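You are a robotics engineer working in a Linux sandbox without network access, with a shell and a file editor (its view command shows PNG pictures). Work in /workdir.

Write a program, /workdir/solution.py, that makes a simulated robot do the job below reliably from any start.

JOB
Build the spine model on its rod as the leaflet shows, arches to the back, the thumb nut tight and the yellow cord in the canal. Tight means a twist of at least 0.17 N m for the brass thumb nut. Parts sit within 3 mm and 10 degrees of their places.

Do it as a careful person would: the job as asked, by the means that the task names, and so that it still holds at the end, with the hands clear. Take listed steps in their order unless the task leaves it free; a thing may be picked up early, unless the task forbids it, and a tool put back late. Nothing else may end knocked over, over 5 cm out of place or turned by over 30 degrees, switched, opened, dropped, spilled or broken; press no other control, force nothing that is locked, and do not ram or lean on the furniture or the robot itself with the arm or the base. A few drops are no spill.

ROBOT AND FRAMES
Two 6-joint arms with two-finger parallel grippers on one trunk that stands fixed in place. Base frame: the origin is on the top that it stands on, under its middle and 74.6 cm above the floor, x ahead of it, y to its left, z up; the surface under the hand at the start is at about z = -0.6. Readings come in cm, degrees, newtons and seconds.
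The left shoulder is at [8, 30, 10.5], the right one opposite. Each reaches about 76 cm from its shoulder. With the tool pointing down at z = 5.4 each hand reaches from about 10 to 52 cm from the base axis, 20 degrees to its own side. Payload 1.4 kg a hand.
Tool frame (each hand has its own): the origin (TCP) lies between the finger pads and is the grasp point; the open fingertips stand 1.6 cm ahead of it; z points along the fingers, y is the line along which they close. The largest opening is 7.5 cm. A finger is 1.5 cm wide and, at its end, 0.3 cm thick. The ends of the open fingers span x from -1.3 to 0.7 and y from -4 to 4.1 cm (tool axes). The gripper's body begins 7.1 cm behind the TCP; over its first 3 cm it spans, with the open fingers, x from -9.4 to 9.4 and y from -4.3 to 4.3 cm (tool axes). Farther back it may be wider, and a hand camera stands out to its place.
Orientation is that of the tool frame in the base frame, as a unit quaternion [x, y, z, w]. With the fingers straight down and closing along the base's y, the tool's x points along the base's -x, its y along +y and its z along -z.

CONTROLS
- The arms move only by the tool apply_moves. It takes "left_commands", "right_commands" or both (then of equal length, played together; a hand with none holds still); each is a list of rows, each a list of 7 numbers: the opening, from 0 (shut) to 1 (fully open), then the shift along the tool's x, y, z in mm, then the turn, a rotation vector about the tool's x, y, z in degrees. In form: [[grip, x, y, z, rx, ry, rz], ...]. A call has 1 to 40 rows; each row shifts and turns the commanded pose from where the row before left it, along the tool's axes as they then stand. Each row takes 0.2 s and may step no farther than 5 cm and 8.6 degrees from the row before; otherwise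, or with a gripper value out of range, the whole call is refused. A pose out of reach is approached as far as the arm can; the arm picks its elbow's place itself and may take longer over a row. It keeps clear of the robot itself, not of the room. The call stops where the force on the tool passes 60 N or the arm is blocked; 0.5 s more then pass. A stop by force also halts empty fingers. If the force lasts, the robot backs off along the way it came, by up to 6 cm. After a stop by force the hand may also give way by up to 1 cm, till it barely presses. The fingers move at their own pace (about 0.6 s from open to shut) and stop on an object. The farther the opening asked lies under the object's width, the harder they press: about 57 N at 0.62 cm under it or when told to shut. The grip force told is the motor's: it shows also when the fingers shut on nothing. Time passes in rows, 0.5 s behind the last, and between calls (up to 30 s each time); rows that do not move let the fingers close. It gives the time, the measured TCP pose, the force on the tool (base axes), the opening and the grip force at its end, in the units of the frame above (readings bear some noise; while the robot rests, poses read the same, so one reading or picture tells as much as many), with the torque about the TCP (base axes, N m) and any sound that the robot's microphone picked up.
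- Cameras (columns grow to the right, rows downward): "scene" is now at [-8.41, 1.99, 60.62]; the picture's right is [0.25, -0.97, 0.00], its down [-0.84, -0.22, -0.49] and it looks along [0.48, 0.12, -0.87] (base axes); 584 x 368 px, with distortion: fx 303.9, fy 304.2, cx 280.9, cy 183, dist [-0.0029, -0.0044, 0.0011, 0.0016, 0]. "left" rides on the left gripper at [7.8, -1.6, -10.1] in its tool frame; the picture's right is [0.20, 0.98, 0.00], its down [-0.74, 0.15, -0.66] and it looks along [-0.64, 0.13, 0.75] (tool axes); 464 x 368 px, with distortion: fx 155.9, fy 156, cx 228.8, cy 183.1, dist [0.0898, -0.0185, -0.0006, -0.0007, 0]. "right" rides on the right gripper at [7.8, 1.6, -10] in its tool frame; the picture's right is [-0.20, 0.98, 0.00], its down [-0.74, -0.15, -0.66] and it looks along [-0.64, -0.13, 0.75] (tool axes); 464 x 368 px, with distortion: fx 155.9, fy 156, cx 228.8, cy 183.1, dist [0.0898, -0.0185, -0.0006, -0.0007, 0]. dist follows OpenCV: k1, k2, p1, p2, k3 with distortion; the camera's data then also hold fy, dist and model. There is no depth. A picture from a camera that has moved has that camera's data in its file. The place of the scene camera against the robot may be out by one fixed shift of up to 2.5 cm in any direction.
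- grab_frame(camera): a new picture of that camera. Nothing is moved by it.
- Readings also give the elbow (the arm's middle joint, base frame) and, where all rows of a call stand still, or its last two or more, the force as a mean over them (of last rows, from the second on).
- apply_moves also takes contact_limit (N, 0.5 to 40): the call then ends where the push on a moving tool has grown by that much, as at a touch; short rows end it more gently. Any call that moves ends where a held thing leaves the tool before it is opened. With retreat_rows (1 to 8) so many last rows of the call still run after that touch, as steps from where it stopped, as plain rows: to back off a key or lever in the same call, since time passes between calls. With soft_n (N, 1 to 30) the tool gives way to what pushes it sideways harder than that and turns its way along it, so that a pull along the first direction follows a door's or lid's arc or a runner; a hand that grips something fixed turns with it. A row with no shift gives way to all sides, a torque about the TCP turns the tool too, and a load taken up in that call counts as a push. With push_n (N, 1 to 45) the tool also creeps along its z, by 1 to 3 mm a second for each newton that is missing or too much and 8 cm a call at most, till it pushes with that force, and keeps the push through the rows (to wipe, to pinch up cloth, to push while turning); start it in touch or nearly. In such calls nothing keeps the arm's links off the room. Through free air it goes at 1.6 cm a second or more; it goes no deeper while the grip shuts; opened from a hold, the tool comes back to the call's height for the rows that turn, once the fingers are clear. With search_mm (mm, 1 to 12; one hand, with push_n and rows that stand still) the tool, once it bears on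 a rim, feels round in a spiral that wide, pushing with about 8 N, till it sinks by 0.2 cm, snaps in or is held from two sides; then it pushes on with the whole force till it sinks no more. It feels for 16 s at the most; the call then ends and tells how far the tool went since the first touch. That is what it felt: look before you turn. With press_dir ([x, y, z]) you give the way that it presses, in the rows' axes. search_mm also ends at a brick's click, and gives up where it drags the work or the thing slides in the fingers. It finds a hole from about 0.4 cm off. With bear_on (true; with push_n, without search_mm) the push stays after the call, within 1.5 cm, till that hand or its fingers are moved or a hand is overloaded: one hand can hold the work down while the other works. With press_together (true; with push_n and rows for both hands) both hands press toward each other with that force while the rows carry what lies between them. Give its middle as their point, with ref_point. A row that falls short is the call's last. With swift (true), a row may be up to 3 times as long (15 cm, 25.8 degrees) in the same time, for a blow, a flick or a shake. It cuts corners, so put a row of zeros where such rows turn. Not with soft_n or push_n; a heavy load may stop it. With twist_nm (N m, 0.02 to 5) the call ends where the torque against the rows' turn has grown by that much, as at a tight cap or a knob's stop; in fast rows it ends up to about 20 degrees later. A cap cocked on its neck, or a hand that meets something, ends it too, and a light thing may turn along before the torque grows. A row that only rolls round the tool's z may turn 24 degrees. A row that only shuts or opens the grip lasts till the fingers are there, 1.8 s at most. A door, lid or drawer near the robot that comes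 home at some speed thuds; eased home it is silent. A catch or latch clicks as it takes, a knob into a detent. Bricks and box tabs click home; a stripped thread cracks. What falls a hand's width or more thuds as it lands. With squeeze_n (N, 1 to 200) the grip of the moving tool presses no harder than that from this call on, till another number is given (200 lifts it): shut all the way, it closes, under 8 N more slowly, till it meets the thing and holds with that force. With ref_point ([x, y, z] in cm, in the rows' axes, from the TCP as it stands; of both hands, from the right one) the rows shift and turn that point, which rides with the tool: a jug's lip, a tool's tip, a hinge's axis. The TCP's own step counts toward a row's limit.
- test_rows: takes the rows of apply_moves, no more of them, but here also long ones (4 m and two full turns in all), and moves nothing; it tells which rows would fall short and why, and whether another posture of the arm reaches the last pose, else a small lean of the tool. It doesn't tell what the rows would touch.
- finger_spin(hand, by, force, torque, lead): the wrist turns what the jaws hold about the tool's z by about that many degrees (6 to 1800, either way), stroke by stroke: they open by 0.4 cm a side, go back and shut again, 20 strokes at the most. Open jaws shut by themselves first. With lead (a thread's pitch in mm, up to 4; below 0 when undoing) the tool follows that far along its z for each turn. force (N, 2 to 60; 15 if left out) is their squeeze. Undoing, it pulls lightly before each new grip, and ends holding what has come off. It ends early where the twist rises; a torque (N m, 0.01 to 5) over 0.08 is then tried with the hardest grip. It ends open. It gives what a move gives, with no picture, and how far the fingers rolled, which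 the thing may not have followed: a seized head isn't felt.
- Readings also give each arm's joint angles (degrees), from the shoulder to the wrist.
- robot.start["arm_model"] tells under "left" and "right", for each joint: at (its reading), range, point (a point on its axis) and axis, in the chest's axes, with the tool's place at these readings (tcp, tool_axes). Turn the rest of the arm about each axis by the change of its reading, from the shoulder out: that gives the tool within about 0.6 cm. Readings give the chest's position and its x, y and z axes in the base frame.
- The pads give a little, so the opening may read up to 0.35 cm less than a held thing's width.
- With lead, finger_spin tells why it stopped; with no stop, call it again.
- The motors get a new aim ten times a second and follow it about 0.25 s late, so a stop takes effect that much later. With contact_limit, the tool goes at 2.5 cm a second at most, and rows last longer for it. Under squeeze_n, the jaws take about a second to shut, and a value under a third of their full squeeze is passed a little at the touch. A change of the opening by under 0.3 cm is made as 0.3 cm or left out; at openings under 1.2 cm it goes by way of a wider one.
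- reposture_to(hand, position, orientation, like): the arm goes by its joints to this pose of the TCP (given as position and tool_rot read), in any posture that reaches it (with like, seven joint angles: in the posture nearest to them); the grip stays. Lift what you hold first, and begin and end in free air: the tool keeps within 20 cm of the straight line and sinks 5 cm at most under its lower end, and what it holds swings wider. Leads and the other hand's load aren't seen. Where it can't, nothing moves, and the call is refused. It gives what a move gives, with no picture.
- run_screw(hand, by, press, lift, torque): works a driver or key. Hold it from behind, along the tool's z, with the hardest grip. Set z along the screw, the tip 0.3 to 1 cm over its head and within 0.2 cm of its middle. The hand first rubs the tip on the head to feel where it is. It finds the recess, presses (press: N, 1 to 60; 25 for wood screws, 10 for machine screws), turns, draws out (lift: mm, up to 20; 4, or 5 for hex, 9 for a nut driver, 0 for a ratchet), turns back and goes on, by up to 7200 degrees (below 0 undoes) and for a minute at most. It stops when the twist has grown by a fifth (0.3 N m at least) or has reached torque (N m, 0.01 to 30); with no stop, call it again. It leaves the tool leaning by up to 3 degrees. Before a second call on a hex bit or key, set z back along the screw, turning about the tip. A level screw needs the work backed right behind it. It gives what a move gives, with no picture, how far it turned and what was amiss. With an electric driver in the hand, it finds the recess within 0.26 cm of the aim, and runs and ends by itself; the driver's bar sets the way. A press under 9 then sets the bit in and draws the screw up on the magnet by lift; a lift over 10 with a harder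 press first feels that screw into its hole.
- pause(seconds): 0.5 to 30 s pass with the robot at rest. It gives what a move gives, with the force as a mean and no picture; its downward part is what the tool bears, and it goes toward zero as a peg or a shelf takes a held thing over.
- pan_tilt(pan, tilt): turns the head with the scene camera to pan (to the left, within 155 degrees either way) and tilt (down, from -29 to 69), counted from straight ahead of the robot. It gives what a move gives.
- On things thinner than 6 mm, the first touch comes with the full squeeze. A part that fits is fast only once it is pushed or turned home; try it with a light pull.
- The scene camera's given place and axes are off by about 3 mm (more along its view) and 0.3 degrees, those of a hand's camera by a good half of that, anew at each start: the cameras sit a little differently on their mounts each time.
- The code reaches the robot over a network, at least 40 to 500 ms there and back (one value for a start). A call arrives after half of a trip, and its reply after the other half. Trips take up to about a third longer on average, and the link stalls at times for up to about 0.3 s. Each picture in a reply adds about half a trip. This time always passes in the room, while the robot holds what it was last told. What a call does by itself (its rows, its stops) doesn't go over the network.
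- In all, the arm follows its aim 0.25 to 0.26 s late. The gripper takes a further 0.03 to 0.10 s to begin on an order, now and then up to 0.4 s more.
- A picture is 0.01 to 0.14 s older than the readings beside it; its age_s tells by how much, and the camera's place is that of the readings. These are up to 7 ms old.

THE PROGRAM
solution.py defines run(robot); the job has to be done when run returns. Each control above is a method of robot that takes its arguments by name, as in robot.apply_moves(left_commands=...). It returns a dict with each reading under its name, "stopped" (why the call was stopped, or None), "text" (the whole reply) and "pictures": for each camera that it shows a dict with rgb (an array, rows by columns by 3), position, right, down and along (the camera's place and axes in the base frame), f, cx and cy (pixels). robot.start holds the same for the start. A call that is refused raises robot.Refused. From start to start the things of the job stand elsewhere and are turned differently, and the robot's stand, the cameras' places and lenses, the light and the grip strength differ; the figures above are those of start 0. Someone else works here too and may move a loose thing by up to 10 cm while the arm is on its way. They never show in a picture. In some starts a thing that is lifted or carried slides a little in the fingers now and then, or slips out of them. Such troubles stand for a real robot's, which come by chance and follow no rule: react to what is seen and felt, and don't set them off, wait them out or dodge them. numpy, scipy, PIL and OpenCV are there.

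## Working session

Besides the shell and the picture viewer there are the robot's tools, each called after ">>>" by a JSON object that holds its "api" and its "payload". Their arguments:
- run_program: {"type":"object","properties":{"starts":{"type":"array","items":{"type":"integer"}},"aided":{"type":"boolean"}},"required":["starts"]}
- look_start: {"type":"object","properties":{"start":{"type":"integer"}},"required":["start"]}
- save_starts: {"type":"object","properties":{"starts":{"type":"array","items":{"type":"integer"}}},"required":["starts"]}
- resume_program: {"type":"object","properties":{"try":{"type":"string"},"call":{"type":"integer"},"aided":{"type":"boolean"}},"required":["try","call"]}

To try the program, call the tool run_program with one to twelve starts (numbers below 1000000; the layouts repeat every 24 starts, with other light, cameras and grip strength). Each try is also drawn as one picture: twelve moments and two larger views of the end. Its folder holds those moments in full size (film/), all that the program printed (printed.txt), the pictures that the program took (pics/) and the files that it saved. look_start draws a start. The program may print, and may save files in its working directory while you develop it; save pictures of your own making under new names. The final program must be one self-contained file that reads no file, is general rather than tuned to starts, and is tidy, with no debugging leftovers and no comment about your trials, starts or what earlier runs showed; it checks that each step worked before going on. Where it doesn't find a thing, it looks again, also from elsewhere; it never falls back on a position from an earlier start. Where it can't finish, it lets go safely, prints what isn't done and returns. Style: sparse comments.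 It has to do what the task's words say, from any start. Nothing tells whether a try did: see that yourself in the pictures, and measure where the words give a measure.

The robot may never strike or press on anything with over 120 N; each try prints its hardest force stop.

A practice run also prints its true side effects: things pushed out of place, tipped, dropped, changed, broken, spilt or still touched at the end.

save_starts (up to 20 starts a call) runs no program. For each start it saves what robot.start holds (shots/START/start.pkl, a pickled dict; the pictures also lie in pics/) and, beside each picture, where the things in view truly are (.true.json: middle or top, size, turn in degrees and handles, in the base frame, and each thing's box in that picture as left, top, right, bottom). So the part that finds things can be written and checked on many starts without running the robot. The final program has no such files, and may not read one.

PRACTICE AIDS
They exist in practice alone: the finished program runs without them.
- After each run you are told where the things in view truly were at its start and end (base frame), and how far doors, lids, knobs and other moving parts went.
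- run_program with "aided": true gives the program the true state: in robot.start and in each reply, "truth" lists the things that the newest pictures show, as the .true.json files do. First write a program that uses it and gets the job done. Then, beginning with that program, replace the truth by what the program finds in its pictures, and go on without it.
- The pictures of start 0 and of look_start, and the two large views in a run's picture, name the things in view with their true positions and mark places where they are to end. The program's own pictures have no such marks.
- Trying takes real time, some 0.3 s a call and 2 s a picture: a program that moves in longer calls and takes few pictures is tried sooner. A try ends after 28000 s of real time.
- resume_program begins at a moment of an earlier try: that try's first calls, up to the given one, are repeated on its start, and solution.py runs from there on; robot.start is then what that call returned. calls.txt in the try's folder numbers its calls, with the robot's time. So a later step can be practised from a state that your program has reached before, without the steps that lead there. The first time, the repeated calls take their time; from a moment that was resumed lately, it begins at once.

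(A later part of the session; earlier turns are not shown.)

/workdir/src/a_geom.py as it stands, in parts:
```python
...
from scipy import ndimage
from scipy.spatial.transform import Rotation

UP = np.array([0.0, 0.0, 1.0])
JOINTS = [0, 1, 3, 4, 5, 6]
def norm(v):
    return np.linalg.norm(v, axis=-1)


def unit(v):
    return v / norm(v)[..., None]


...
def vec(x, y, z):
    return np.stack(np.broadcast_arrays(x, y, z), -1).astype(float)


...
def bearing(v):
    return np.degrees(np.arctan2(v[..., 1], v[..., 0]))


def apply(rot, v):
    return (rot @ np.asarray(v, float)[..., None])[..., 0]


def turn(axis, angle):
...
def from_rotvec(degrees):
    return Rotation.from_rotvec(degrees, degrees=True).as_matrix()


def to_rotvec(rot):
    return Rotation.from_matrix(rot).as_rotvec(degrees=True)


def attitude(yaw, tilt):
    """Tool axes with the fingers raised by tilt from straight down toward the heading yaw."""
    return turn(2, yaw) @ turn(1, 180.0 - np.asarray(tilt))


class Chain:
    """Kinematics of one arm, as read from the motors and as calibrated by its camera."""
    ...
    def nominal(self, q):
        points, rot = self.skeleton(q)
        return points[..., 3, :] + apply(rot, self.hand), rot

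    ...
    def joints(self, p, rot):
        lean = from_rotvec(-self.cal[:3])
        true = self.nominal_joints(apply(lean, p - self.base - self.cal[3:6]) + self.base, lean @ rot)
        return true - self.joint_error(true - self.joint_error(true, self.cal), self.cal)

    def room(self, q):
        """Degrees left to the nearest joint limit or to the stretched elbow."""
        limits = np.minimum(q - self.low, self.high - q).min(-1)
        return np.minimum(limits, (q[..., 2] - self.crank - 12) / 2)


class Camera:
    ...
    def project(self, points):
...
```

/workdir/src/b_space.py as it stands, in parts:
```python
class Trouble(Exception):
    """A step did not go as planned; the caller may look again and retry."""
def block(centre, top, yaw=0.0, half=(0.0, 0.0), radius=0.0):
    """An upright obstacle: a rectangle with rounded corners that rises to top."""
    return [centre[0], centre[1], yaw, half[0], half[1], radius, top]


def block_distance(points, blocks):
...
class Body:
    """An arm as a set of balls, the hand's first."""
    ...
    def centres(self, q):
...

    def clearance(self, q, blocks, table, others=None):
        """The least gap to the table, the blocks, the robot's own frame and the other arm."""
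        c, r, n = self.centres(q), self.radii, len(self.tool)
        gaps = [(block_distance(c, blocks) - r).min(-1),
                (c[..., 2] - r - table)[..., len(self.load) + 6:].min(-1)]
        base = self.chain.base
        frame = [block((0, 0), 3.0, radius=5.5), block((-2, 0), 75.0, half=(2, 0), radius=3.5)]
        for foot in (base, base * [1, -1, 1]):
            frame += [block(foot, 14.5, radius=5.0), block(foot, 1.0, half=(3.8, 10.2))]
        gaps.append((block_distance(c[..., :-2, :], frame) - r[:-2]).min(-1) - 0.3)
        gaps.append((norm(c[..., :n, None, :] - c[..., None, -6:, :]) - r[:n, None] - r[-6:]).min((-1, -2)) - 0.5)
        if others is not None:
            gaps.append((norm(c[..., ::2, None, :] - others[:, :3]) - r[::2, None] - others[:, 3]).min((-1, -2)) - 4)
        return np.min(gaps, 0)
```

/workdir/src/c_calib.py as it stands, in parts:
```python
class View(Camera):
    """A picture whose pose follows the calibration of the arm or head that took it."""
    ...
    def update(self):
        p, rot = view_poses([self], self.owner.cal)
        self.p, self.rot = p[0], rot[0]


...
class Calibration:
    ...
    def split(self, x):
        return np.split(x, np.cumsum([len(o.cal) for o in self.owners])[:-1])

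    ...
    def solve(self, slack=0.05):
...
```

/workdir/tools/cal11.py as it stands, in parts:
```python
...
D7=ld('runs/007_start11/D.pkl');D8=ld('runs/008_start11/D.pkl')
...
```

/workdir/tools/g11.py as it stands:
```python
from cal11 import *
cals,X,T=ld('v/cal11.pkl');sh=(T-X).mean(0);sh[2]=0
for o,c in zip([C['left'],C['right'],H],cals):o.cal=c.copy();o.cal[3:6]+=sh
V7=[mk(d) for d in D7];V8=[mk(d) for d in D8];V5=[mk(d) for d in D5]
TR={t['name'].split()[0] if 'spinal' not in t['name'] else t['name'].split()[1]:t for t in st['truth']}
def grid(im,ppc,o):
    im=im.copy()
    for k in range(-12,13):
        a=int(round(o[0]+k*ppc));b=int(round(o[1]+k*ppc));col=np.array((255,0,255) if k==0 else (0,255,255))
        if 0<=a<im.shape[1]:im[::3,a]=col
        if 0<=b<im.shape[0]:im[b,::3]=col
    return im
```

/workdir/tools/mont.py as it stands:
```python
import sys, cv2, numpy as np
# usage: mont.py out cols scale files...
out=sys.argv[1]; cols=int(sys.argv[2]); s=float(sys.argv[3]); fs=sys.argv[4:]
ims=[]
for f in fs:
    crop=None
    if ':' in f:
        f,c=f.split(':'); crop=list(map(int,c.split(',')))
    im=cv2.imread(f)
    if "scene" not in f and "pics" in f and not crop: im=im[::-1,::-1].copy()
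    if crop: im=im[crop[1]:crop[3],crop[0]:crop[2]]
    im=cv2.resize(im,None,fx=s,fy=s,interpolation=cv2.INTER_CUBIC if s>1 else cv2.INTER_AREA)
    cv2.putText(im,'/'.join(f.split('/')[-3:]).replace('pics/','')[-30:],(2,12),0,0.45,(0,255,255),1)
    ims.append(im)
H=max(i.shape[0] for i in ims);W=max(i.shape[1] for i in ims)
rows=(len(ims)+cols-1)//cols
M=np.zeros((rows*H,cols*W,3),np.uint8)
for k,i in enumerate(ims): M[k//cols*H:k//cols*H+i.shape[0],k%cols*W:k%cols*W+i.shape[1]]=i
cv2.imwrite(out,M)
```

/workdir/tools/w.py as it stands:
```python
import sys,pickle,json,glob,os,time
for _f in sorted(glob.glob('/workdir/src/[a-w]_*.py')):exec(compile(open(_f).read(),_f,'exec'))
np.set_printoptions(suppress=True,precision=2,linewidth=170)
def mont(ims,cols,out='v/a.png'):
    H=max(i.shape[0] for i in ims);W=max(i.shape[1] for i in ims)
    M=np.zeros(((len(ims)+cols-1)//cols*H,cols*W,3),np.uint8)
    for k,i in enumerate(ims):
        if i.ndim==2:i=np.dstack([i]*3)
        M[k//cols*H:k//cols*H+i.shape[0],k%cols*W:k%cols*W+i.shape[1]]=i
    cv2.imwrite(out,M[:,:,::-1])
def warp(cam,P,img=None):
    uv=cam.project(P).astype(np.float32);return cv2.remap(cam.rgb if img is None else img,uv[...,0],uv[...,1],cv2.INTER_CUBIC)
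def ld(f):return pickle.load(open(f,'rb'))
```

View /workdir/v/a.png

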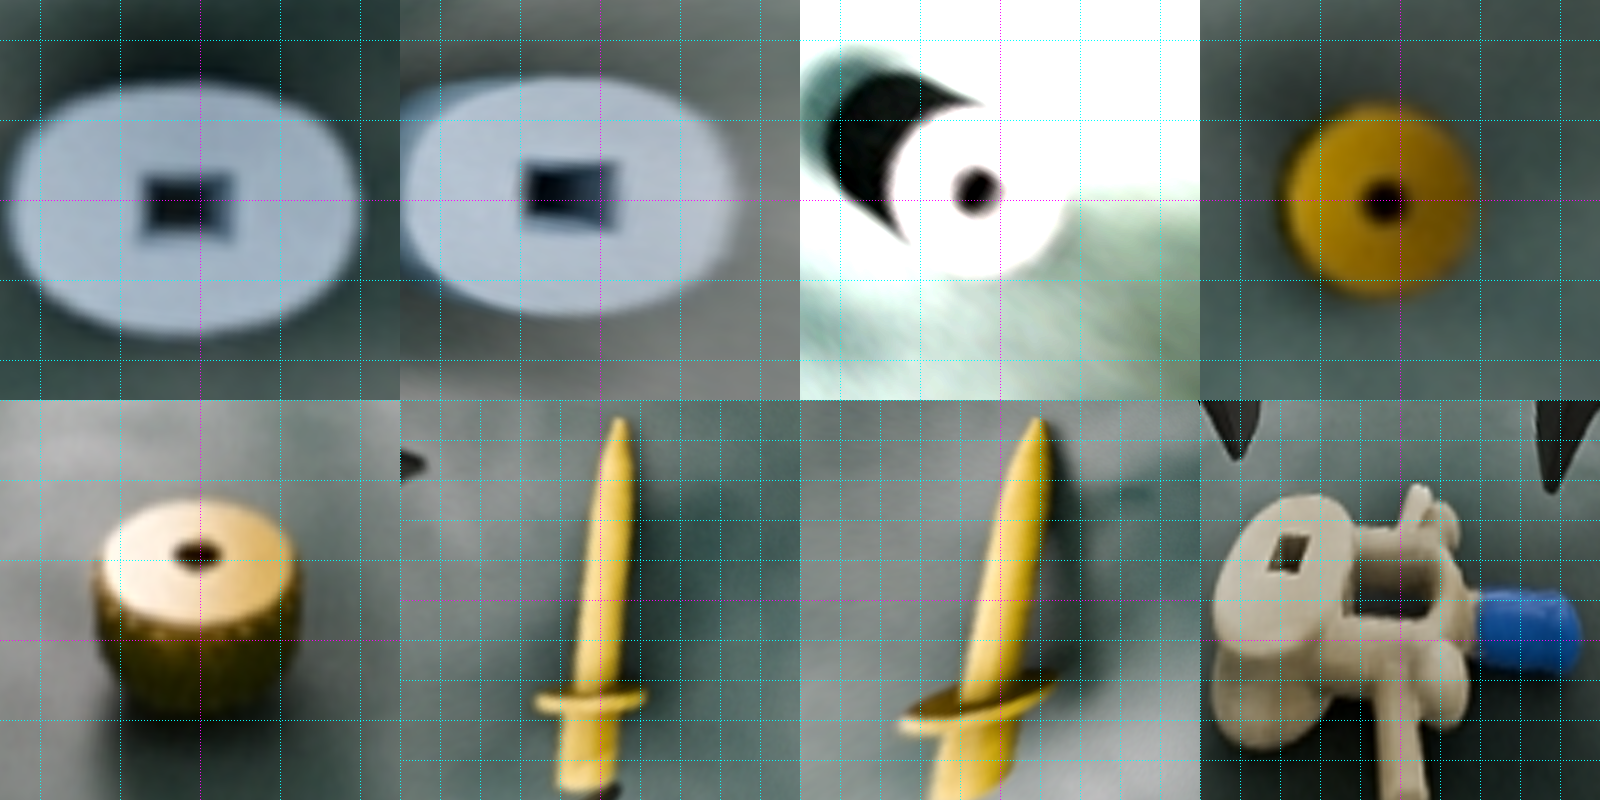

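```bash
cd /workdir && cat > /tmp/a.py <<'E'
import sys;sys.path.insert(0,'tools')
from g11 import *
# triangulate top-face rims by edge fit
from scipy.optimize import minimize
def rim(a,b,e=2.3,n=48):
    t=np.arange(n)/n*2*np.pi;c,s=np.cos(t),np.sin(t);r=(abs(c/a)**e+abs(s/b)**e)**(-1/e);return vec(r*c,r*s,0)
def samp(v,P):
    uv=v.project(P);return ndimage.map_coordinates(v.g,[uv[:,1],uv[:,0]],order=1)
for v in V7+V8:v.g=np.sqrt(v.rgb.astype(float).mean(-1))
def fit(vs,c,yaw,a,b,ha,hb,he=12):
    def f(x):
        R=turn(2,yaw+x[3]*20);s=0
        for v in vs:
            for (A,B,e,sg) in ((a+x[4],b+x[5],2.3+x[8],1),(ha+x[6],hb+x[7],he,-.5)):
                s+=sg*(samp(v,c+x[:3]+rim(A-.07,B-.07,e)@R.T)-samp(v,c+x[:3]+rim(A+.07,B+.07,e)@R.T)).mean()
        return -s/len(vs)
    r=minimize(f,np.zeros(9),method='Powell',bounds=[(-.5,.5)]*4+[(-.15,.15)]*4+[(-.4,.4)]);x=r.x
    return c+x[:3],yaw+x[3]*20,np.r_[a,b,ha,hb]*2+2*x[4:8],2.3+x[8],r.fun
print(fit(V8[:4],vec(37.2,-29.9,.45),-5,2.2,1.55,.57,.4))
for n,a,b,o in (('red',2.5,1.8,2.7),('orange',2.4,1.72,2.75),('yellow',2.35,1.67,2.8),('green',2.25,1.6,2.85),('blue',2.15,1.55,2.85),('purple',2.05,1.45,2.9)):
    t=TR[n];R=turn(2,t['yaw']);c=np.r_[t['centre'][:2],t['size'][2]]
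    r=fit([v for v,d in zip(V7,D7) if d['name'].startswith(n)],c+R@[0,-o,-.3],t['yaw'],a,b,.52,.37);print(n,(r[0]-c)@R,round(r[1]-t['yaw'],1),r[2],round(r[3],2),round(r[4],2))
E
python3 /tmp/a.py
sed -i 's/sh\[2\]=0/sh[2]=.35/' tools/g11.py
cat > /tmp/b.py <<'E'
import sys;sys.path.insert(0,'tools')
from g11 import *
ims=[]
for i in range(13,25):
    v=V8[i];c=vec(35.3,-8.7,0);d=unit((c-v.p)*[1,1,0]);r=np.cross(d,UP);x,z=np.meshgrid(np.arange(-2.5,2.5,1/30),np.arange(29,-1,-1/30))
    im=warp(v,c+x[...,None]*r+z[...,None]*UP);im[::30,::4]=(0,255,255);im[120::150,::2]=(255,0,255);ims.append(im);print(i,v.p,bearing(d).round())
mont(ims,12)
E
python3 /tmp/b.py
```

```text
(array([ 37.14, -29.93,   0.56]), np.float64(-5.826781423959684), array([4.3 , 3.07, 1.1 , 0.74]), np.float64(2.4710090149635597), np.float64(-3.810134009480879))
red [ 0.03 -2.79 -0.32] 1.9 [4.98 3.59 1.03 0.7 ] 2.34 -4.28
orange [-0.04 -2.91 -0.42] -2.5 [4.81 3.45 1.   0.7 ] 2.48 -4.19
yellow [-0.02 -2.76 -0.25] -1.7 [4.7  3.39 1.   0.69] 2.37 -4.7
green [-0.03 -2.94 -0.3 ] 1.9 [4.49 3.15 0.99 0.73] 2.36 -4.45
blue [ 0.15 -2.82 -0.25] -2.8 [4.11 3.1  1.04 0.69] 2.5 -4.12
purple [ 0.05 -2.77 -0.29] -3.2 [3.9  2.99 0.92 0.69] 2.54 -2.37
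13 [ 17.72 -22.65  21.36] 38.0
14 [13.86 -7.48 19.95] -3.0
15 [17.06 -0.31 15.13] -25.0
16 [18.1  -7.54 15.83] -4.0
17 [17.86 -7.72 23.72] -3.0
18 [21.7  -9.97 31.73] 5.0
19 [ 25.5  -14.57  34.29] 31.0
20 [ 27.54 -13.12  31.69] 30.0
21 [ 27.77 -20.7   31.98] 58.0
22 [ 28.52 -25.68  24.19] 68.0
23 [ 31.35 -27.88  15.71] 78.0
24 [ 30.57 -32.26  21.68] 79.0
```

View /workdir/v/a.png

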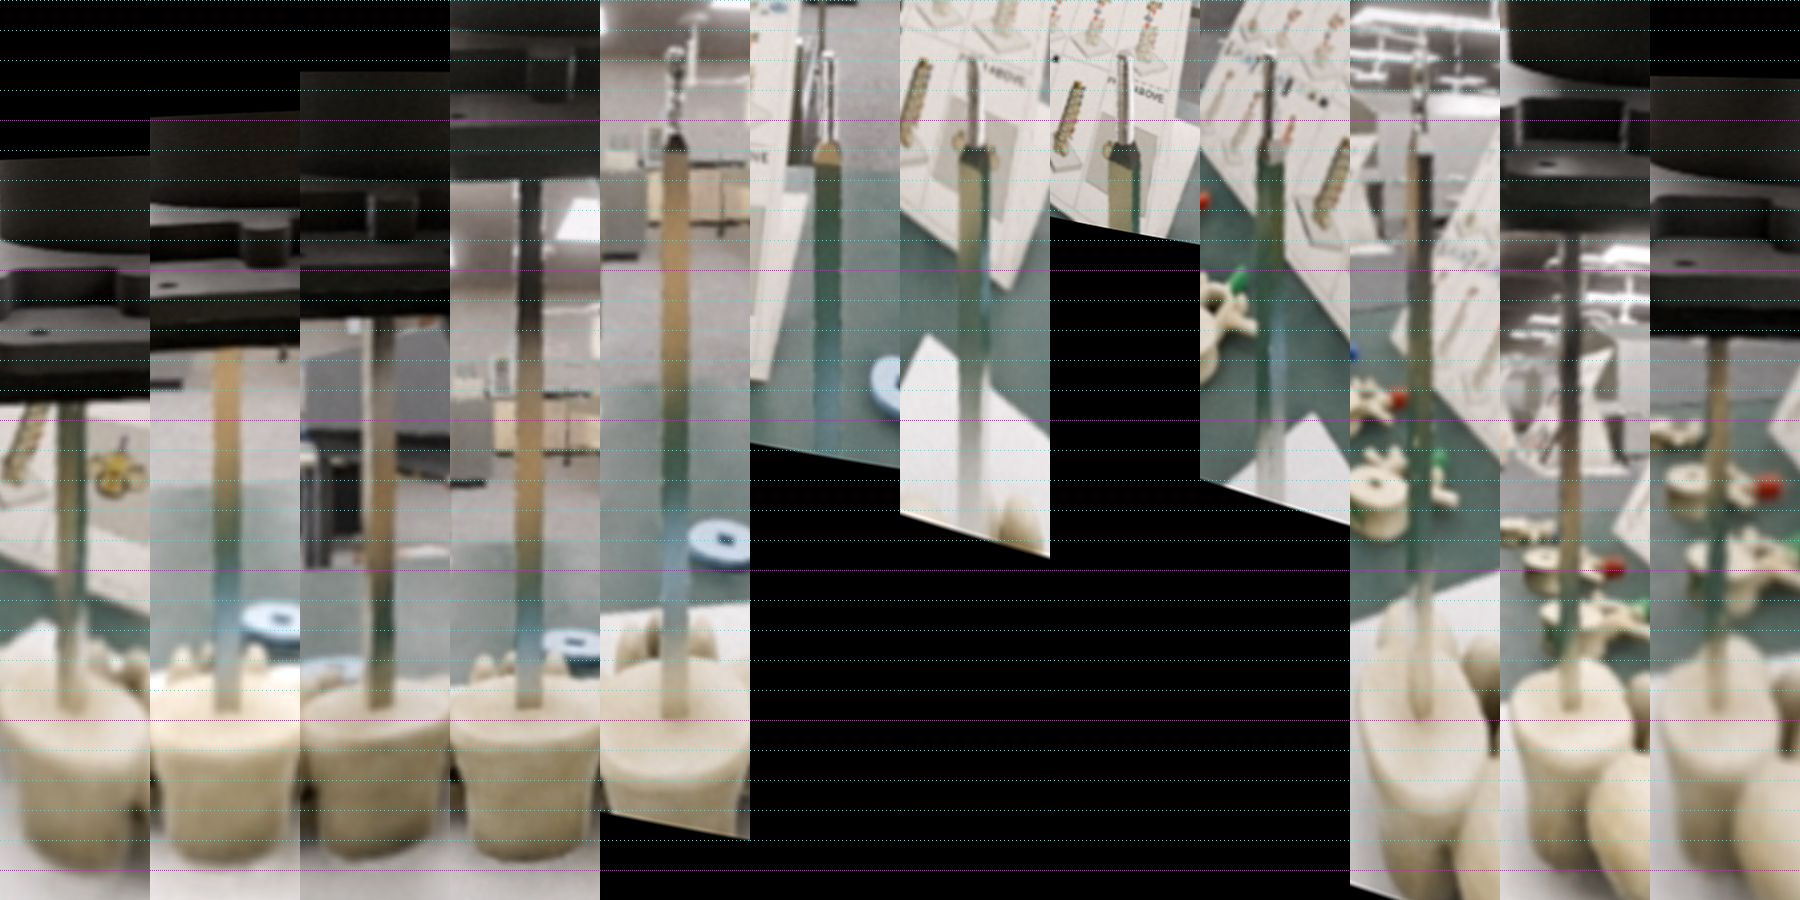

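```bash
cd /workdir
cat > /tmp/a.py <<'E'
import sys;sys.path.insert(0,'tools')
from w import *
import re
st=ld('runs/008_start11/start.pkl');T=ld('runs/008_start11/T.pkl')
print(T[0][2][:400]);print(T[1][2][:400])
print(Chain(st,'left').low,Chain(st,'left').high,Chain(st,'right').low,Chain(st,'right').high,Chain(st,'left').base,Chain(st,'left').links)
out=[]
for s,qs,text in T:
    ch=Chain(st,s);B=Body(ch,7.5);m=re.search(r'[Rr]ows? (\d+)',text)
    if not m or 'body' not in text:continue
    k=int(m.group(1));q=qs[k];c=B.centres(q);r=B.radii
    d={'base':block_distance(c[:-2],[block(ch.base,14.5,radius=5)])-r[:-2],'plate':block_distance(c[:-2],[block(ch.base,1,half=(3.8,10.2))])-r[:-2],'foot':block_distance(c,[block((0,0),3,radius=5.5)])-r,'pole':block_distance(c,[block((-2,0),75,half=(2,0),radius=3.5)])-r}
    n=len(B.tool);d['self']=(norm(c[:n,None]-c[-6:])-r[:n,None]-r[-6:]).min(-1)
    w=min(d,key=lambda k:d[k].min());i=d[w].argmin();out.append((round(float(d[w].min()),1),w,int(i),(c[i]-ch.base*[1,1,0]*(w in('base','plate','self'))).round(0),q.round(0)))
out.sort(key=lambda a:-a[0])
for o in out[:28]:print(*o)
print(len(out),np.percentile([o[0] for o in out],[0,10,50]))
E
python3 /tmp/a.py
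```

```text
left hand would fall short: row 39, 40 (row 39: the arm would meet the robot's body; short by 0.9 cm and 2.0 degrees; no clear posture reaches the last pose from here; it does with the tool turned by [-2.0, 15.0, 2.0] degrees about the base axes)
left hand would fall short: row 37, 38, 39, 40 (row 37: the arm would meet the robot's body; short by 0.8 cm and 1.0 degrees; no clear posture reaches the last pose from here; it does with the tool turned by [-6.0, 25.0, -16.0] degrees about the base axes)
[-148.  -88.    2.  -88.    2. -118.] [173. 118. 175.  88. 178. 118.] [-148.  -88.    2.  -88.    2. -118.] [173. 118. 175.  88. 178. 118.] [ 6.01 30.01 10.48] [ 2.   26.4  25.23  7.4 ]
3.6 base 11 [ 1. 10. 12.] [ 75. -29. 139.  64.  79. -60.]
2.9 base 11 [ 1. 10. 12.] [-62. -38. 143.  64. 110.  53.]
2.1 plate 0 [ 3. 10.  4.] [-58. -24. 142.  61.  97. -48.]
1.9 base 10 [9. 0. 9.] [-14. -33. 148.  59.  84. -49.]
1.9 base 11 [5. 7. 8.] [ 70. -19. 147.  58. 103. -52.]
1.8 plate 0 [-2. 11.  3.] [-106.  -25.  142.   63.   74.  -90.]
1.7 base 10 [ 7.  4. 10.] [ 59. -39. 148.  62. 111.  58.]
1.6 base 11 [ 6. -6. 11.] [ 46. -35. 143.  65.  95.  60.]
1.6 base 10 [ 8. -2.  9.] [-12. -29. 149.  64.  54. -90.]
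1.6 base 11 [ 2.  8. 13.] [-65. -33. 139.  71.  88.  32.]
1.6 base 0 [ 0. -7.  8.] [ 89. -25. 134.  78.  96. -27.]
1.5 plate 1 [  4. -11.   3.] [ 74. -30. 145.  57.  97.  49.]
1.5 base 10 [ 7. -4.  8.] [ 32. -28. 148.  59.  92. -59.]
1.5 base 30 [ 6.  5. 11.] [ 26. -30. 145.  39.  91.   3.]
1.4 base 11 [ 5.  7. 10.] [-39. -32. 145.  66.  86.  27.]
1.4 plate 0 [ 4. 10.  3.] [ 52. -21. 142.  60.  83.  48.]
1.3 base 10 [ 8. -3. 13.] [-10. -39. 143.  69.  64. -65.]
1.3 base 7 [ 2. -7. 15.] [ 85. -35. 130.  82.  88.  33.]
1.3 base 10 [ 6.  6. 11.] [ 72. -29. 144.  69. 120.  79.]
1.1 base 18 [-4.  7. 12.] [-106.  -49.  153.   59.  104.   38.]
1.1 plate 0 [4. 8. 2.] [-52. -22. 144.  61.  96. -40.]
1.1 plate 1 [ 5. -9.  2.] [ 52. -26. 145.  59.  88.  58.]
1.1 base 30 [-7.  3. 10.] [-105.  -44.  149.   65.   56.  -65.]
1.1 base 30 [ 8. -1. 16.] [ 62. -39. 141.  68.  79. -47.]
1.0 plate 1 [  3. -11.   2.] [ 58. -17. 142.  56.  82.  50.]
1.0 base 30 [-3.  7. 12.] [-90. -24. 143.  46.  83. -25.]
1.0 base 30 [ 4. -6. 11.] [-87. -29. 147.  43.  95.  13.]
1.0 base 11 [ 2. -7. 13.] [-81. -35. 139.  71.  82. -64.]
116 [-4.2  -1.25  0.15]
```

```bash
cd /workdir && python3 - <<'E'
s=open('src/b_space.py').read()
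a=s.index('    def clearance(')
s=s[:a]+'''    def clearance(self, q, blocks, others=None):
        """The least gap to the table, the blocks, the robot's own frame and the other arm."""
        c, r, n = self.centres(q), self.radii, len(self.tool)
        gaps = [(block_distance(c, blocks) - r).min(-1), (c[..., 2] - r)[..., len(self.load) + 6:].min(-1)]
        base = self.chain.base
        frame = [block((0, 0), 3.5, radius=5.8), block((-2, 0), 75.0, half=(2, 0), radius=4.0)]
        for foot in (base, base * [1, -1, 1]):
            frame += [block(foot, 16.0, radius=6.5), block(foot, 2.8, half=(3.8, 10.2), radius=0.8)]
        gaps.append((block_distance(c[..., :-3, :], frame) - r[:-3]).min(-1))
        gaps.append((norm(c[..., :n, None, :] - c[..., None, -6:, :]) - r[:n, None] - r[-6:]).min((-1, -2)) - 0.5)
        if others is not None:
            gaps.append((norm(c[..., ::2, None, :] - others[:, :3]) - r[::2, None] - others[:, 3]).min((-1, -2)) - 4)
        return np.where(self.chain.room(q) > 1, np.min(gaps, 0), -9)

    def height(self, q):
        return (self.centres(q)[..., 2] - self.radii).min(-1)


def between(a, b, step=2.0):
    return np.linspace(a, b, int(abs(b - a).max() / step) + 2)[1:]


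def route(chain, start, goal, free):
    """Corner points of a free path in joint space, from a lazily checked road map."""
    if free(between(start, goal)).all():
        return [goal]
    rng = np.random.default_rng(0)
    p, rot = chain.pose(np.array([start, goal]))
    lifted = chain.joints(p + rng.uniform([-6, -6, 0], [6, 6, 14], (60, 2, 3)), rot).reshape(-1, 6)
    mixed = start + rng.uniform(-0.2, 1.2, (500, 1)).clip(0, 1) * (goal - start)
    nodes = np.vstack([lifted, mixed + rng.normal(0, 1, (500, 6)) * rng.uniform(4, 35, (500, 1))])
    nodes = np.vstack([start, goal, nodes[free(nodes)]])
    cost = norm((nodes[:, None] - nodes) * [1, 1, 1, 0.7, 0.5, 0.4]) ** 1.15 + 8
    for _ in range(500):
        before = dijkstra(cost, indices=1, return_predecessors=True)[1]
        path = [0]
        while before[path[-1]] >= 0:
            a, b = path[-1], before[path[-1]]
            if not free(between(nodes[a], nodes[b])).all():
                cost[a, b] = cost[b, a] = np.inf
                break
            path.append(b)
        if path[-1] == 1:
            return list(nodes[path[1:]])
    raise Trouble("no free way for the arm")
'''
open('src/b_space.py','w').write(s)
s=open('src/a_geom.py').read()
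s=s.replace("from scipy.spatial","from scipy.sparse.csgraph import dijkstra\nfrom scipy.spatial")
open('src/a_geom.py','w').write(s)
E
cat > src/d_arm.py <<'E'


def straight(start, end, step=1.5, angle=4.0):
    """Poses along a straight move, without the first."""
    shift, twist = end[0] - start[0], to_rotvec(end[1] @ start[1].T)
    t = np.linspace(0, 1, int(max(norm(shift) / step, norm(twist) / angle)) + 2)[1:, None]
    return start[0] + t * shift, from_rotvec(t * twist) @ start[1]


class Arm:
    """Drives one arm along joint paths and makes up for the friction in its joints."""

    FRICTION = np.array([0.3, 0.35, 0.45, 0.5, 0.45, 0.4])
    SPAN = 7.5

    def __init__(self, robot, side):
        self.robot, self.side = robot, side
        self.chain = Chain(robot.start, side)
        self.q, self.play, self.grip = None, 0.0, 1.0
        self.read(robot.start)
        self.aim = self.goal = self.q

    def read(self, reply):
        q = np.array(reply[self.side + "_joint angles"], float)[JOINTS]
        p = self.chain.nominal(q + np.eye(7, 6, -1) * 0.1)[0]
        slope = (p[1:] - p[0]) * 10
        q += slope @ np.linalg.solve(slope.T @ slope + 0.12 * np.eye(3), reply[self.side + "_position"] - p[0])
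        if self.q is not None:
            self.play = np.clip(self.play + (q[0] - self.q[0]) / 0.12, -1, 1)
        self.q, self.reply = q, reply
        self.opening = reply[self.side + "_opening"]

    def pose(self):
        return self.chain.pose(self.q, self.play)

    def target(self):
        return self.chain.pose(self.goal)

    def sync(self):
        """Make the robot's commanded pose the one that the arm stands in."""
        self.aim = self.goal = self.q
        p, rot = self.chain.nominal(self.q)
        try:
            self.read(self.robot.reposture_to(hand=self.side, position=p.tolist(),
                                              orientation=Rotation.from_matrix(rot).as_quat().tolist()))
        except self.robot.Refused:
            pass

    def rows(self, path):
        p, rot = self.chain.nominal(np.vstack([self.aim, path]))
        back = np.swapaxes(rot[:-1], 1, 2)
        return np.c_[np.full(len(back), self.grip), 10 * apply(back, np.diff(p, axis=0)), to_rotvec(back @ rot[1:])]

    def send(self, path, **options):
        for first in range(0, len(path), 40):
            part = path[first:first + 40]
            self.read(self.robot.apply_moves(**{self.side + "_commands": self.rows(part).tolist()}, **options))
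            self.aim = part[-1]
            short = any(words in self.reply["text"] for words in ("out of reach", "would meet"))
            if short or self.reply["stopped"]:
                why = self.reply["stopped"] or "fell short"
                self.sync()
                raise Trouble(f"the {self.side} arm stopped: {why}")

    def follow(self, path, **options):
        lead = self.FRICTION * np.clip(np.diff(np.vstack([self.q, path]), axis=0) / 0.1, -1, 1)
        self.goal = path[-1]
        self.send(path + lead, **options)

    def line(self, p, rot=None, step=1.5, **options):
        start = self.target()
        path = self.chain.joints(*straight(start, (p, start[1] if rot is None else rot), step))
        if self.chain.room(path).min() < 0:
            raise Trouble("out of the arm's reach")
        self.follow(path, **options)

    def swing(self, corners):
        path = [self.goal]
        for corner in corners:
            p, rot = self.chain.nominal(np.linspace(path[-1], corner, 21))
            turns = to_rotvec(rot[1:] @ np.swapaxes(rot[:-1], 1, 2))
            count = 20 * max(norm(np.diff(p, axis=0)).max() / 3.8, norm(turns).max() / 6.2)
            path += list(np.linspace(path[-1], corner, int(count) + 2)[1:])
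        self.follow(np.array(path[1:]))

    def settle(self, tolerance=0.06, tries=6):
        for _ in range(tries):
            if norm(self.pose()[0] - self.target()[0]) < tolerance:
                break
            error = self.goal - self.q
            error[0] -= self.chain.cal[15] * self.play
            way = np.sign(error)
            lead = np.clip((self.aim - self.q) * way, 0.7 * self.FRICTION, 1.5) * way
            self.send(np.where(abs(error) > 0.04, self.q + error.clip(-1, 1) + lead, self.aim)[None])

    def jaws(self, width, **options):
        self.grip = min(width / self.SPAN, 1.0)
        self.send(self.aim[None], **options)

    def view(self):
        picture = self.robot.grab_frame(camera=self.side)["pictures"][self.side]
        return View(picture, self.chain, self.q, self.play, self.opening)
E
cat > src/x_exp.py <<'E'
import pickle,time
np.set_printoptions(suppress=True,precision=2,linewidth=200)
LOG=[];MOV=[]
CAL={'left':[0.122, -0.875, -0.003, 0.563, -0.08, 0.456, 0.161, 0.439, 0.911, -0.56, -0.84, 0.076, 0.284, -0.035, -0.446, -0.105, 0.091, -0.03, -0.041, -0.195, 0.076, -0.033],'right':[-0.175, -0.67, 0.041, 0.95, 0.214, 0.13, 0.246, -0.052, 2.416, 1.12, -0.287, 0.038, 0.114, 0.212, -0.639, -0.084, -0.305, 0.117, -0.014, -0.18, 0.17, -0.048]}
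class X(Arm):
    def read(s,d):
        super().read(d)
        if hasattr(s,'aim'):
            extra=[l for l in d['text'].split('\n') if not l.startswith(('clock','left_','right_','chest','head','left joints','right joints'))]
            if extra or d['stopped']:print('   !!',d['stopped'],extra)
    def send(s,path,**k):
        q0=s.q;a0=s.aim;super().send(path,**k);MOV.append((s.side,q0,a0,path,s.q,s.goal,s.reply[s.side+'_ft_force'],s.reply[s.side+'_wrist_torque']))
    def say(s,tag):
        d=s.reply;p,R=s.pose();pg,Rg=s.target();k=s.side
        print(f"{d['clock']:.0f} {k[0]} {tag} p",p,'e',p-pg,to_rotvec(R@Rg.T).round(1),'F',np.array(d[k+'_ft_force']),'T',np.array(d[k+'_wrist_torque']),'op',s.opening,d[k+'_gripper_force'])
    def snap(s,name='',cam=None,show=()):
        cam=cam or s.side;d=s.robot.grab_frame(camera=cam)
        LOG.append(dict(name=name,side=cam,pic=d['pictures'][cam],q=s.q,play=s.play,opening=s.opening,truth=d.get('truth')))
        T=d.get('truth') or []
        for n in show:
            ts=[t for t in T if n in t['name']]
            if ts:t=min(ts,key=lambda t:norm(t['centre']-s.pose()[0]));print('      ',name,n,np.add(t['centre'],[0,0,.5]),'yaw',t['yaw'],'tilt',t['tilt'],{k:v for k,v in t.items() if k not in('name','centre','size','yaw','tilt','foot_top_z')})
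        return T
    def go(s,p,R,skip=None,load=None):
        q=s.chain.joints(np.array(p,float),R);B=Body(s.chain,max(s.opening,s.grip*7.5),load);bl=[b for n,b in BL.items() if n!=skip]
        o=[a for a in ARMS if a is not s][0];Bo=Body(o.chain,7.5);oth=np.c_[Bo.centres(o.q),Bo.radii]
        f=lambda q:np.minimum(B.clearance(q,bl,oth),B.height(q)-1)
        m=min(1.5,f(q)-.1,f(s.goal)-.1)
        if m<0:print('tight',f(q),f(s.goal),q)
        assert f(q)>-1
        s.swing(route(s.chain,s.goal,q,lambda q:f(q)>m))
ARMS=[];BL={}
def run(robot):
    ARMS.extend([X(robot,'left'),X(robot,'right')])
    for a in ARMS:a.chain.cal=np.array(CAL[a.side])
    BL.update(rod=block((35.3,-8.7),27.3,radius=.5),sac=block((36.3,-8.7),5.3,radius=5),plate=block((36.3,-8.7),1.5,half=(7.5,8.5)),holder=block((45.9,-47.4),7.8,half=(4,4)),leaf=block((58.7,17.6),26.5,half=(9.6,21)))
    try:main(robot,*ARMS)
    except Exception:
        import traceback;print(traceback.format_exc())
    pickle.dump(LOG,open('D.pkl','wb'));pickle.dump(MOV,open('M.pkl','wb'));pickle.dump(robot.start,open('start.pkl','wb'));print(' '*3000)
E
rm src/x_arm0.py; mkdir -p old; mv e?.py bot0.py old/
cat > e6.py <<'E'
def main(robot,L,R):
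    L.sync();R.sync()
    # how low can the tilted hand go
    L.jaws(4.4)
    for ti in (0,40,50,56,62):
        p=vec(27+ti*.17,52+ti*.1,0);T=attitude(45,ti);z=max(1.6*np.cos(np.radians(ti))+.9,9.4*np.sin(np.radians(ti))-9.6*np.cos(np.radians(ti))+1.2)
        L.go(p+UP*(z+3),T);L.line(p+UP*z);L.settle();L.say('tilt%d'%ti)
        for k in range(14):
            z-=.3;L.line(p+UP*z);e=L.pose()[0][2]-z
            if e>.15:L.say('   ')
            if e>.5:break
        L.line(p+UP*(z+5))
    L.go([28,25,18],attitude(-20,30))
    rod=vec(35.3,-8.72,0)
    for c,yaw,sq in (([21.2,-10,0],61,15),([45.1,-21.2,0],-15,40)):
        T=attitude(yaw,45);g=vec(*c)+UP*.45-T[:,2]*1.1
        R.jaws(6);R.go(g+UP*4,T);R.say('hover');R.settle();R.say('hover');R.snap('hover',show=['disc'])
        R.line(g+UP*.5);R.settle();R.say('low');R.line(g);R.say('down');R.jaws(0,squeeze_n=sq);R.say('shut');R.snap('shut',show=['disc'])
        p,Q=R.pose();off=Q.T@(vec(*c)-p)
        R.line(g+UP*5);R.say('up');R.snap('up',show=['disc'])
        T=attitude(2,48);at=lambda z,T:rod+UP*z-T@off
        R.go(at(29.5,T),T);R.line(at(27.8,T));R.say('over');R.settle();R.say('over');R.snap('over',show=['disc','stand'])
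        R.line(at(26,T),step=.4);R.say('on');R.snap('on',show=['disc','stand'])
        if R.pose()[0][2]-R.target()[0][2]>.5:print('missed');return
        T=attitude(2,56);R.line(at(25,T),T);R.say('pivot')
        for z in (23,20,17,14,11,8,6,5.4):R.line(at(z,T),step=.8);R.say('z%g'%z);R.snap('slide',show=['disc','stand'])
        R.jaws(6);R.snap('open',show=['disc','stand']);R.line(R.target()[0]+[-5,0,3]);R.snap('away',show=['disc','stand'])
E
cat > mk.sh <<'E'
#!/bin/sh
cd /workdir; cat src/[a-d]_*.py src/x_exp.py $1 > solution.py; python3 -c "import ast;ast.parse(open('solution.py').read())"
E
chmod +x mk.sh; ./mk.sh e6.py
```

```text
(no output)
```

>>> {"api": "run_program", "payload": {"starts": [11], "aided": true}}

```text
start 11: the program ran to its end; ended at 73 s after 76 calls; force stops 0; side effects: none; picture: runs/009_start11/film.png
truly, at the start (base frame, cm): spinal disc middle [21.2, -10.0, -0.1], turned -29.0 degrees; red tipped vertebra middle [41.5, 21.5, 0.8], turned -84.0 degrees; spinal disc middle [45.1, -21.2, -0.1], turned 75.0 degrees; orange tipped vertebra middle [11.4, 13.5, 0.8], turned 126.0 degrees; yellow tipped vertebra middle [26.0, 25.5, 0.8], turned -125.0 degrees; spinal disc middle [37.2, -29.9, -0.1], turned -5.0 degrees; green tipped vertebra middle [41.0, 9.7, 0.7], turned -63.0 degrees; spinal disc middle [21.0, -23.5, -0.1], turned -42.0 degrees; blue tipped vertebra middle [40.0, 35.5, 0.7], turned -109.0 degrees; spinal disc middle [49.3, -12.6, -0.1], turned 71.0 degrees; purple tipped vertebra middle [18.0, 1.3, 0.6], turned -98.0 degrees; black collar middle [35.0, -39.7, 0.0], turned -14.0 degrees; spinal cord model middle [50.6, -32.0, 0.3], turned 148.0 degrees; brass thumb nut middle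 [28.6, -23.8, 0.2], turned -179.0 degrees; cord holder middle [45.9, -47.4, 3.4], turned -88.0 degrees; leaflet middle [58.7, 17.6, 12.8], turned -91.0 degrees
truly, at the end (base frame, cm): spinal disc middle [21.2, -10.0, -0.1], turned -29.0 degrees; red tipped vertebra middle [41.5, 21.5, 0.8], turned -84.0 degrees; spinal disc middle [45.1, -21.2, -0.1], turned 75.0 degrees; orange tipped vertebra middle [11.4, 13.5, 0.8], turned 126.0 degrees; spinal disc middle [15.8, -36.0, -0.1], turned 131.0 degrees; yellow tipped vertebra middle [26.0, 25.5, 0.8], turned -125.0 degrees; green tipped vertebra middle [41.0, 9.7, 0.7], turned -63.0 degrees; spinal disc middle [21.0, -23.5, -0.1], turned -42.0 degrees; blue tipped vertebra middle [40.0, 35.5, 0.7], turned -109.0 degrees; spinal disc middle [49.3, -12.6, -0.1], turned 71.0 degrees; purple tipped vertebra middle [18.0, 1.3, 0.6], turned -98.0 degrees; black collar middle [35.0, -39.7, 0.0], turned -14.0 degrees; spinal cord model middle [50.6, -32.0, 0.3], turned 148.0 degrees; spine stand middle [36.3, -8.7, 13.2], turned -88.0 degrees; leaflet middle [58.7, 17.6, 12.8], turned -91.0 degrees; cord holder middle [45.9, -47.4, 3.4], turned -88.0 degrees
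```

```bash
cd /workdir && cut -c1-220 runs/009_start11/printed.txt | grep -v '^ *$'
```

```text
tight 2.9498227915084447 -2.590393829345703 [-46.76  18.26 100.38  60.26  91.12  -0.91]
8 l tilt0 p [27.02 51.97  2.45] e [ 0.02 -0.03 -0.05] [-0.1  0.1  0. ] F [-1.3 -1.5 -2.2] T [-0.02 -0.02 -0.01] op 4.41 0.0
10 l     p [27.03 51.97  1.8 ] e [ 0.03 -0.03  0.2 ] [ 0.2 -0.2  0. ] F [0.5 1.5 1.9] T [-0.03  0.03 -0.04] op 4.41 0.1
11 l     p [27.04 52.01  1.72] e [0.04 0.01 0.42] [ 0.2 -0.3 -0. ] F [ 0.4 -0.6  3.2] T [0.03 0.01 0.03] op 4.41 0.1
12 l     p [27.05 52.01  1.7 ] e [0.05 0.01 0.7 ] [ 0.4 -0.2  0.1] F [-1.   1.4  5.2] T [-0.11 -0.1  -0.04] op 4.41 0.1
21 l tilt40 p [33.76 55.99  2.1 ] e [-0.04 -0.01 -0.03] [-0.1 -0.   0. ] F [ 3.5  1.8 -0.4] T [ 0.05  0.08 -0.03] op 4.41 0.1
23 l     p [33.76 56.06  1.7 ] e [-0.04  0.06  0.18] [ 0.1 -0.2  0. ] F [-2.4 -3.3  5.5] T [0.12 0.11 0.05] op 4.41 0.1
23 l     p [33.76 56.06  1.67] e [-0.04  0.06  0.45] [ 0.3 -0.1  0.1] F [-2.9 -2.   6.6] T [ 0.03  0.01 -0.05] op 4.41 0.1
24 l     p [33.77 56.04  1.67] e [-0.03  0.04  0.74] [ 0.3 -0.3  0. ] F [-3.2 -2.9  9.9] T [-0.02  0.1  -0.05] op 4.41 0.1
33 l tilt50 p [35.54 57.16  2.3 ] e [0.04 0.16 0.07] [ 0.3 -0.2  0.3] F [ 1.9  1.4 -1. ] T [-0.06 -0.05 -0.01] op 4.41 0.0
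33 l     p [35.7  57.09  2.23] e [0.2  0.09 0.3 ] [ 0.3 -0.6 -0.2] F [-0.9 -1.  -0.7] T [ 0.02 -0.02 -0.03] op 4.41 0.1
34 l     p [35.52 57.16  1.81] e [0.02 0.16 0.18] [ 0.4 -0.1  0.2] F [0.  0.3 1.9] T [-0.06  0.03 -0.03] op 4.41 0.0
35 l     p [35.55 57.12  1.63] e [0.05 0.12 0.3 ] [ 0.2 -0.2  0.2] F [-3.4 -3.3  7.6] T [-0.01 -0.02 -0.05] op 4.41 0.0
36 l     p [35.57 57.07  1.61] e [0.07 0.08 0.58] [ 0.4 -0.3  0. ] F [-4.9 -4.   9.5] T [-0.12 -0.11 -0.14] op 4.41 0.1
44 l tilt56 p [36.72 57.69  3.78] e [0.2  0.09 0.15] [ 0.1 -0.5 -0.2] F [0.7 0.4 0.9] T [ 0.03  0.05 -0.02] op 4.41 0.1
45 l     p [36.56 57.8   3.55] e [0.04 0.2  0.23] [ 0.4 -0.2  0.3] F [0.4 1.1 2.9] T [-0.06  0.02  0.01] op 4.41 0.1
48 l     p [36.55 57.72  2.54] e [0.03 0.12 0.42] [ 0.2 -0.2  0.1] F [-2.2 -1.6  5.4] T [-0.58  0.51  0.02] op 4.41 0.0
49 l     p [36.56 57.68  2.53] e [0.04 0.08 0.7 ] [ 0.3 -0.2  0.1] F [-2.5 -0.5  8. ] T [-0.84  0.71 -0.26] op 4.41 0.0
55 l tilt62 p [37.56 58.24  4.98] e [ 0.02  0.04 -0.01] [ 0.1 -0.1  0. ] F [ 1.1  1.1 -0.9] T [-0.03  0.07 -0.02] op 4.41 0.0
56 l     p [37.53 58.2   4.9 ] e [-0.01  0.    0.2 ] [ 0.2 -0.4  0. ] F [-1.4 -2.2  0.4] T [ 0.05 -0.05 -0.05] op 4.41 0.1
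58 l     p [37.5  58.29  4.29] e [-0.04  0.1   0.2 ] [ 0.2 -0.3  0.1] F [ 0.7 -0.5  2.8] T [0.01 0.08 0.04] op 4.41 0.0
58 l     p [37.48 58.22  4.03] e [-0.06  0.02  0.24] [0.2 0.  0.1] F [-1.6  1.4  6.1] T [-0.72  0.58 -0.08] op 4.41 0.0
59 l     p [37.5  58.23  4.03] e [-0.04  0.03  0.53] [-0.  -0.2 -0.1] F [-1.7 -3.   6.8] T [-0.62  0.51  0.06] op 4.41 0.1
68 r hover p [ 20.94 -10.7    5.4 ] e [ 0.12 -0.02  0.17] [-0.1 -0.1 -0.2] F [1.6 0.2 1.6] T [-0.08  0.04 -0.02] op 6.0 0.1
71 r hover p [ 20.79 -10.64   5.25] e [-0.03  0.04  0.02] [-0.  -0.1  0. ] F [-0.2  1.4 -1.4] T [-0.02  0.08 -0.02] op 6.0 0.0
       hover disc [ 21.2 -10.    0.4] yaw -29.0 tilt 0 {}
   !! None ["right hand out of reach, approached as far as the arm can: row 2 (row 2: the arm would meet the robot's body; short by 0.3 cm and 0.0 degrees)"]
Traceback (most recent call last):
  File "solution.py", line 555, in run
    try:main(robot,*ARMS)
        ~~~~^^^^^^^^^^^^^
  File "solution.py", line 576, in main
    R.line(g+UP*.5);R.settle();R.say('low');R.line(g);R.say('down');R.jaws(0,squeeze_n=sq);R.say('shut');R.snap('shut',show=['disc'])
    ~~~~~~^^^^^^^^^
  File "solution.py", line 491, in line
    self.follow(path, **options)
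    ~~~~~~~~~~~^^^^^^^^^^^^^^^^^
  File "solution.py", line 484, in follow
    self.send(path + lead, **options)
    ~~~~~~~~~^^^^^^^^^^^^^^^^^^^^^^^^
  File "solution.py", line 530, in send
    q0=s.q;a0=s.aim;super().send(path,**k);MOV.append((s.side,q0,a0,path,s.q,s.goal,s.reply[s.side+'_ft_force'],s.reply[s.side+'_wrist_torque']))
                    ~~~~~~~~~~~~^^^^^^^^^^
  File "solution.py", line 479, in send
    raise Trouble(f"the {self.side} arm stopped: {why}")
<run_path>.Trouble: the right arm stopped: fell short
```

```bash
cd /workdir && cat > /tmp/a.py <<'E'
import sys;sys.path.insert(0,'tools')
from w import *
st=ld('runs/009_start11/start.pkl');M=ld('runs/009_start11/M.pkl')
ch=Chain(st,'right');T=attitude(61,45);q=ch.joints(vec(20.0,-10.8,2.3),T);print(q)
B=Body(ch,6);c=B.centres(q);print(c[-16:]);print(B.clearance(q,[block((100,0),0)]))
for m in M[-8:]:print('e',m[5]-m[4],'moved',m[4]-m[1],'lead',m[3][-1]-m[4])
E
python3 /tmp/a.py; tail -4 runs/009_start11/calls.txt | cut -c1-300; python3 tools/mont.py v/a.png 1 1 runs/009_start11/film.png
```

```text
[ 49.87 -35.49 161.45   9.59  82.15  -7.92]
[[ 17.57 -15.19  13.54]
 [ 16.02 -17.97  16.72]
 [ 15.38 -17.7    9.87]
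 [ 14.26 -19.1    8.1 ]
 [ 13.14 -20.5    6.33]
 [ 11.8  -21.98   3.96]
 [ 18.57 -15.1   21.37]
 [ 12.47 -22.33  22.45]
 [  9.46 -25.9   24.36]
 [  6.45 -29.47  26.26]
 [  3.44 -33.04  28.17]
 [  0.43 -36.61  30.08]
 [ -2.58 -40.18  31.98]
 [ -0.11 -37.25  26.61]
 [  2.36 -34.32  21.23]
 [  4.83 -31.39  15.86]]
-0.03574569225311275
e [ 0.03 -0.15  0.06 -0.57  0.16  0.03] moved [ 0.33 -7.4  -5.41 13.4   0.19  0.  ] lead [ 0.09 -0.5  -0.39 -0.07  0.24  0.07]
e [ 0.04 -0.15  0.16 -0.37  0.2   0.16] moved [ 51.88 -26.88 -21.28  80.52  -8.6   -9.4 ] lead [ 0.34 -0.5  -0.29  0.13 -0.25 -0.24]
e [-0.04  0.02 -0.03  0.06  0.07  0.01] moved [ 0.01  0.   -0.   -0.   -0.01  0.  ] lead [-0.04  0.02 -0.03  0.06  0.07  0.01]
e [ 0.05 -0.11  0.48 -0.43 -0.18  0.02] moved [ 49.05 -65.09  81.51 -65.09  -9.03  -8.09] lead [ 0.35 -0.46  0.93 -0.93 -0.63 -0.38]
e [ 0.07  0.19 -0.4   0.39  0.5   0.32] moved [-0.03 -0.3   0.88 -0.82 -0.68 -0.3 ] lead [ 0.5  -0.27  0.53 -0.54 -0.13 -0.08]
e [-0.03 -0.32 -0.03 -0.23  0.1   0.32] moved [ 0.1   0.51 -0.37  0.61  0.4   0.  ] lead [ 0.54 -0.08 -0.35  0.12  0.42  0.6 ]
e [-0.33 -0.1   0.01 -0.11 -0.19 -0.08] moved [ 0.3  -0.23 -0.05 -0.12  0.3   0.4 ] lead [ 0.29 -0.34 -0.3  -0.46  0.22  0.52]
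e [-0.26  0.02  0.03 -0.   -0.18 -0.08] moved [-0.07 -0.11 -0.02 -0.11 -0.02  0.  ] lead [-0.38 -0.33 -0.28 -0.47 -0.49 -0.36]
73 71.3 s apply_moves
74 71.4 s grab_frame
75 72.5 s apply_moves
76 73.3 s reposture_to
```

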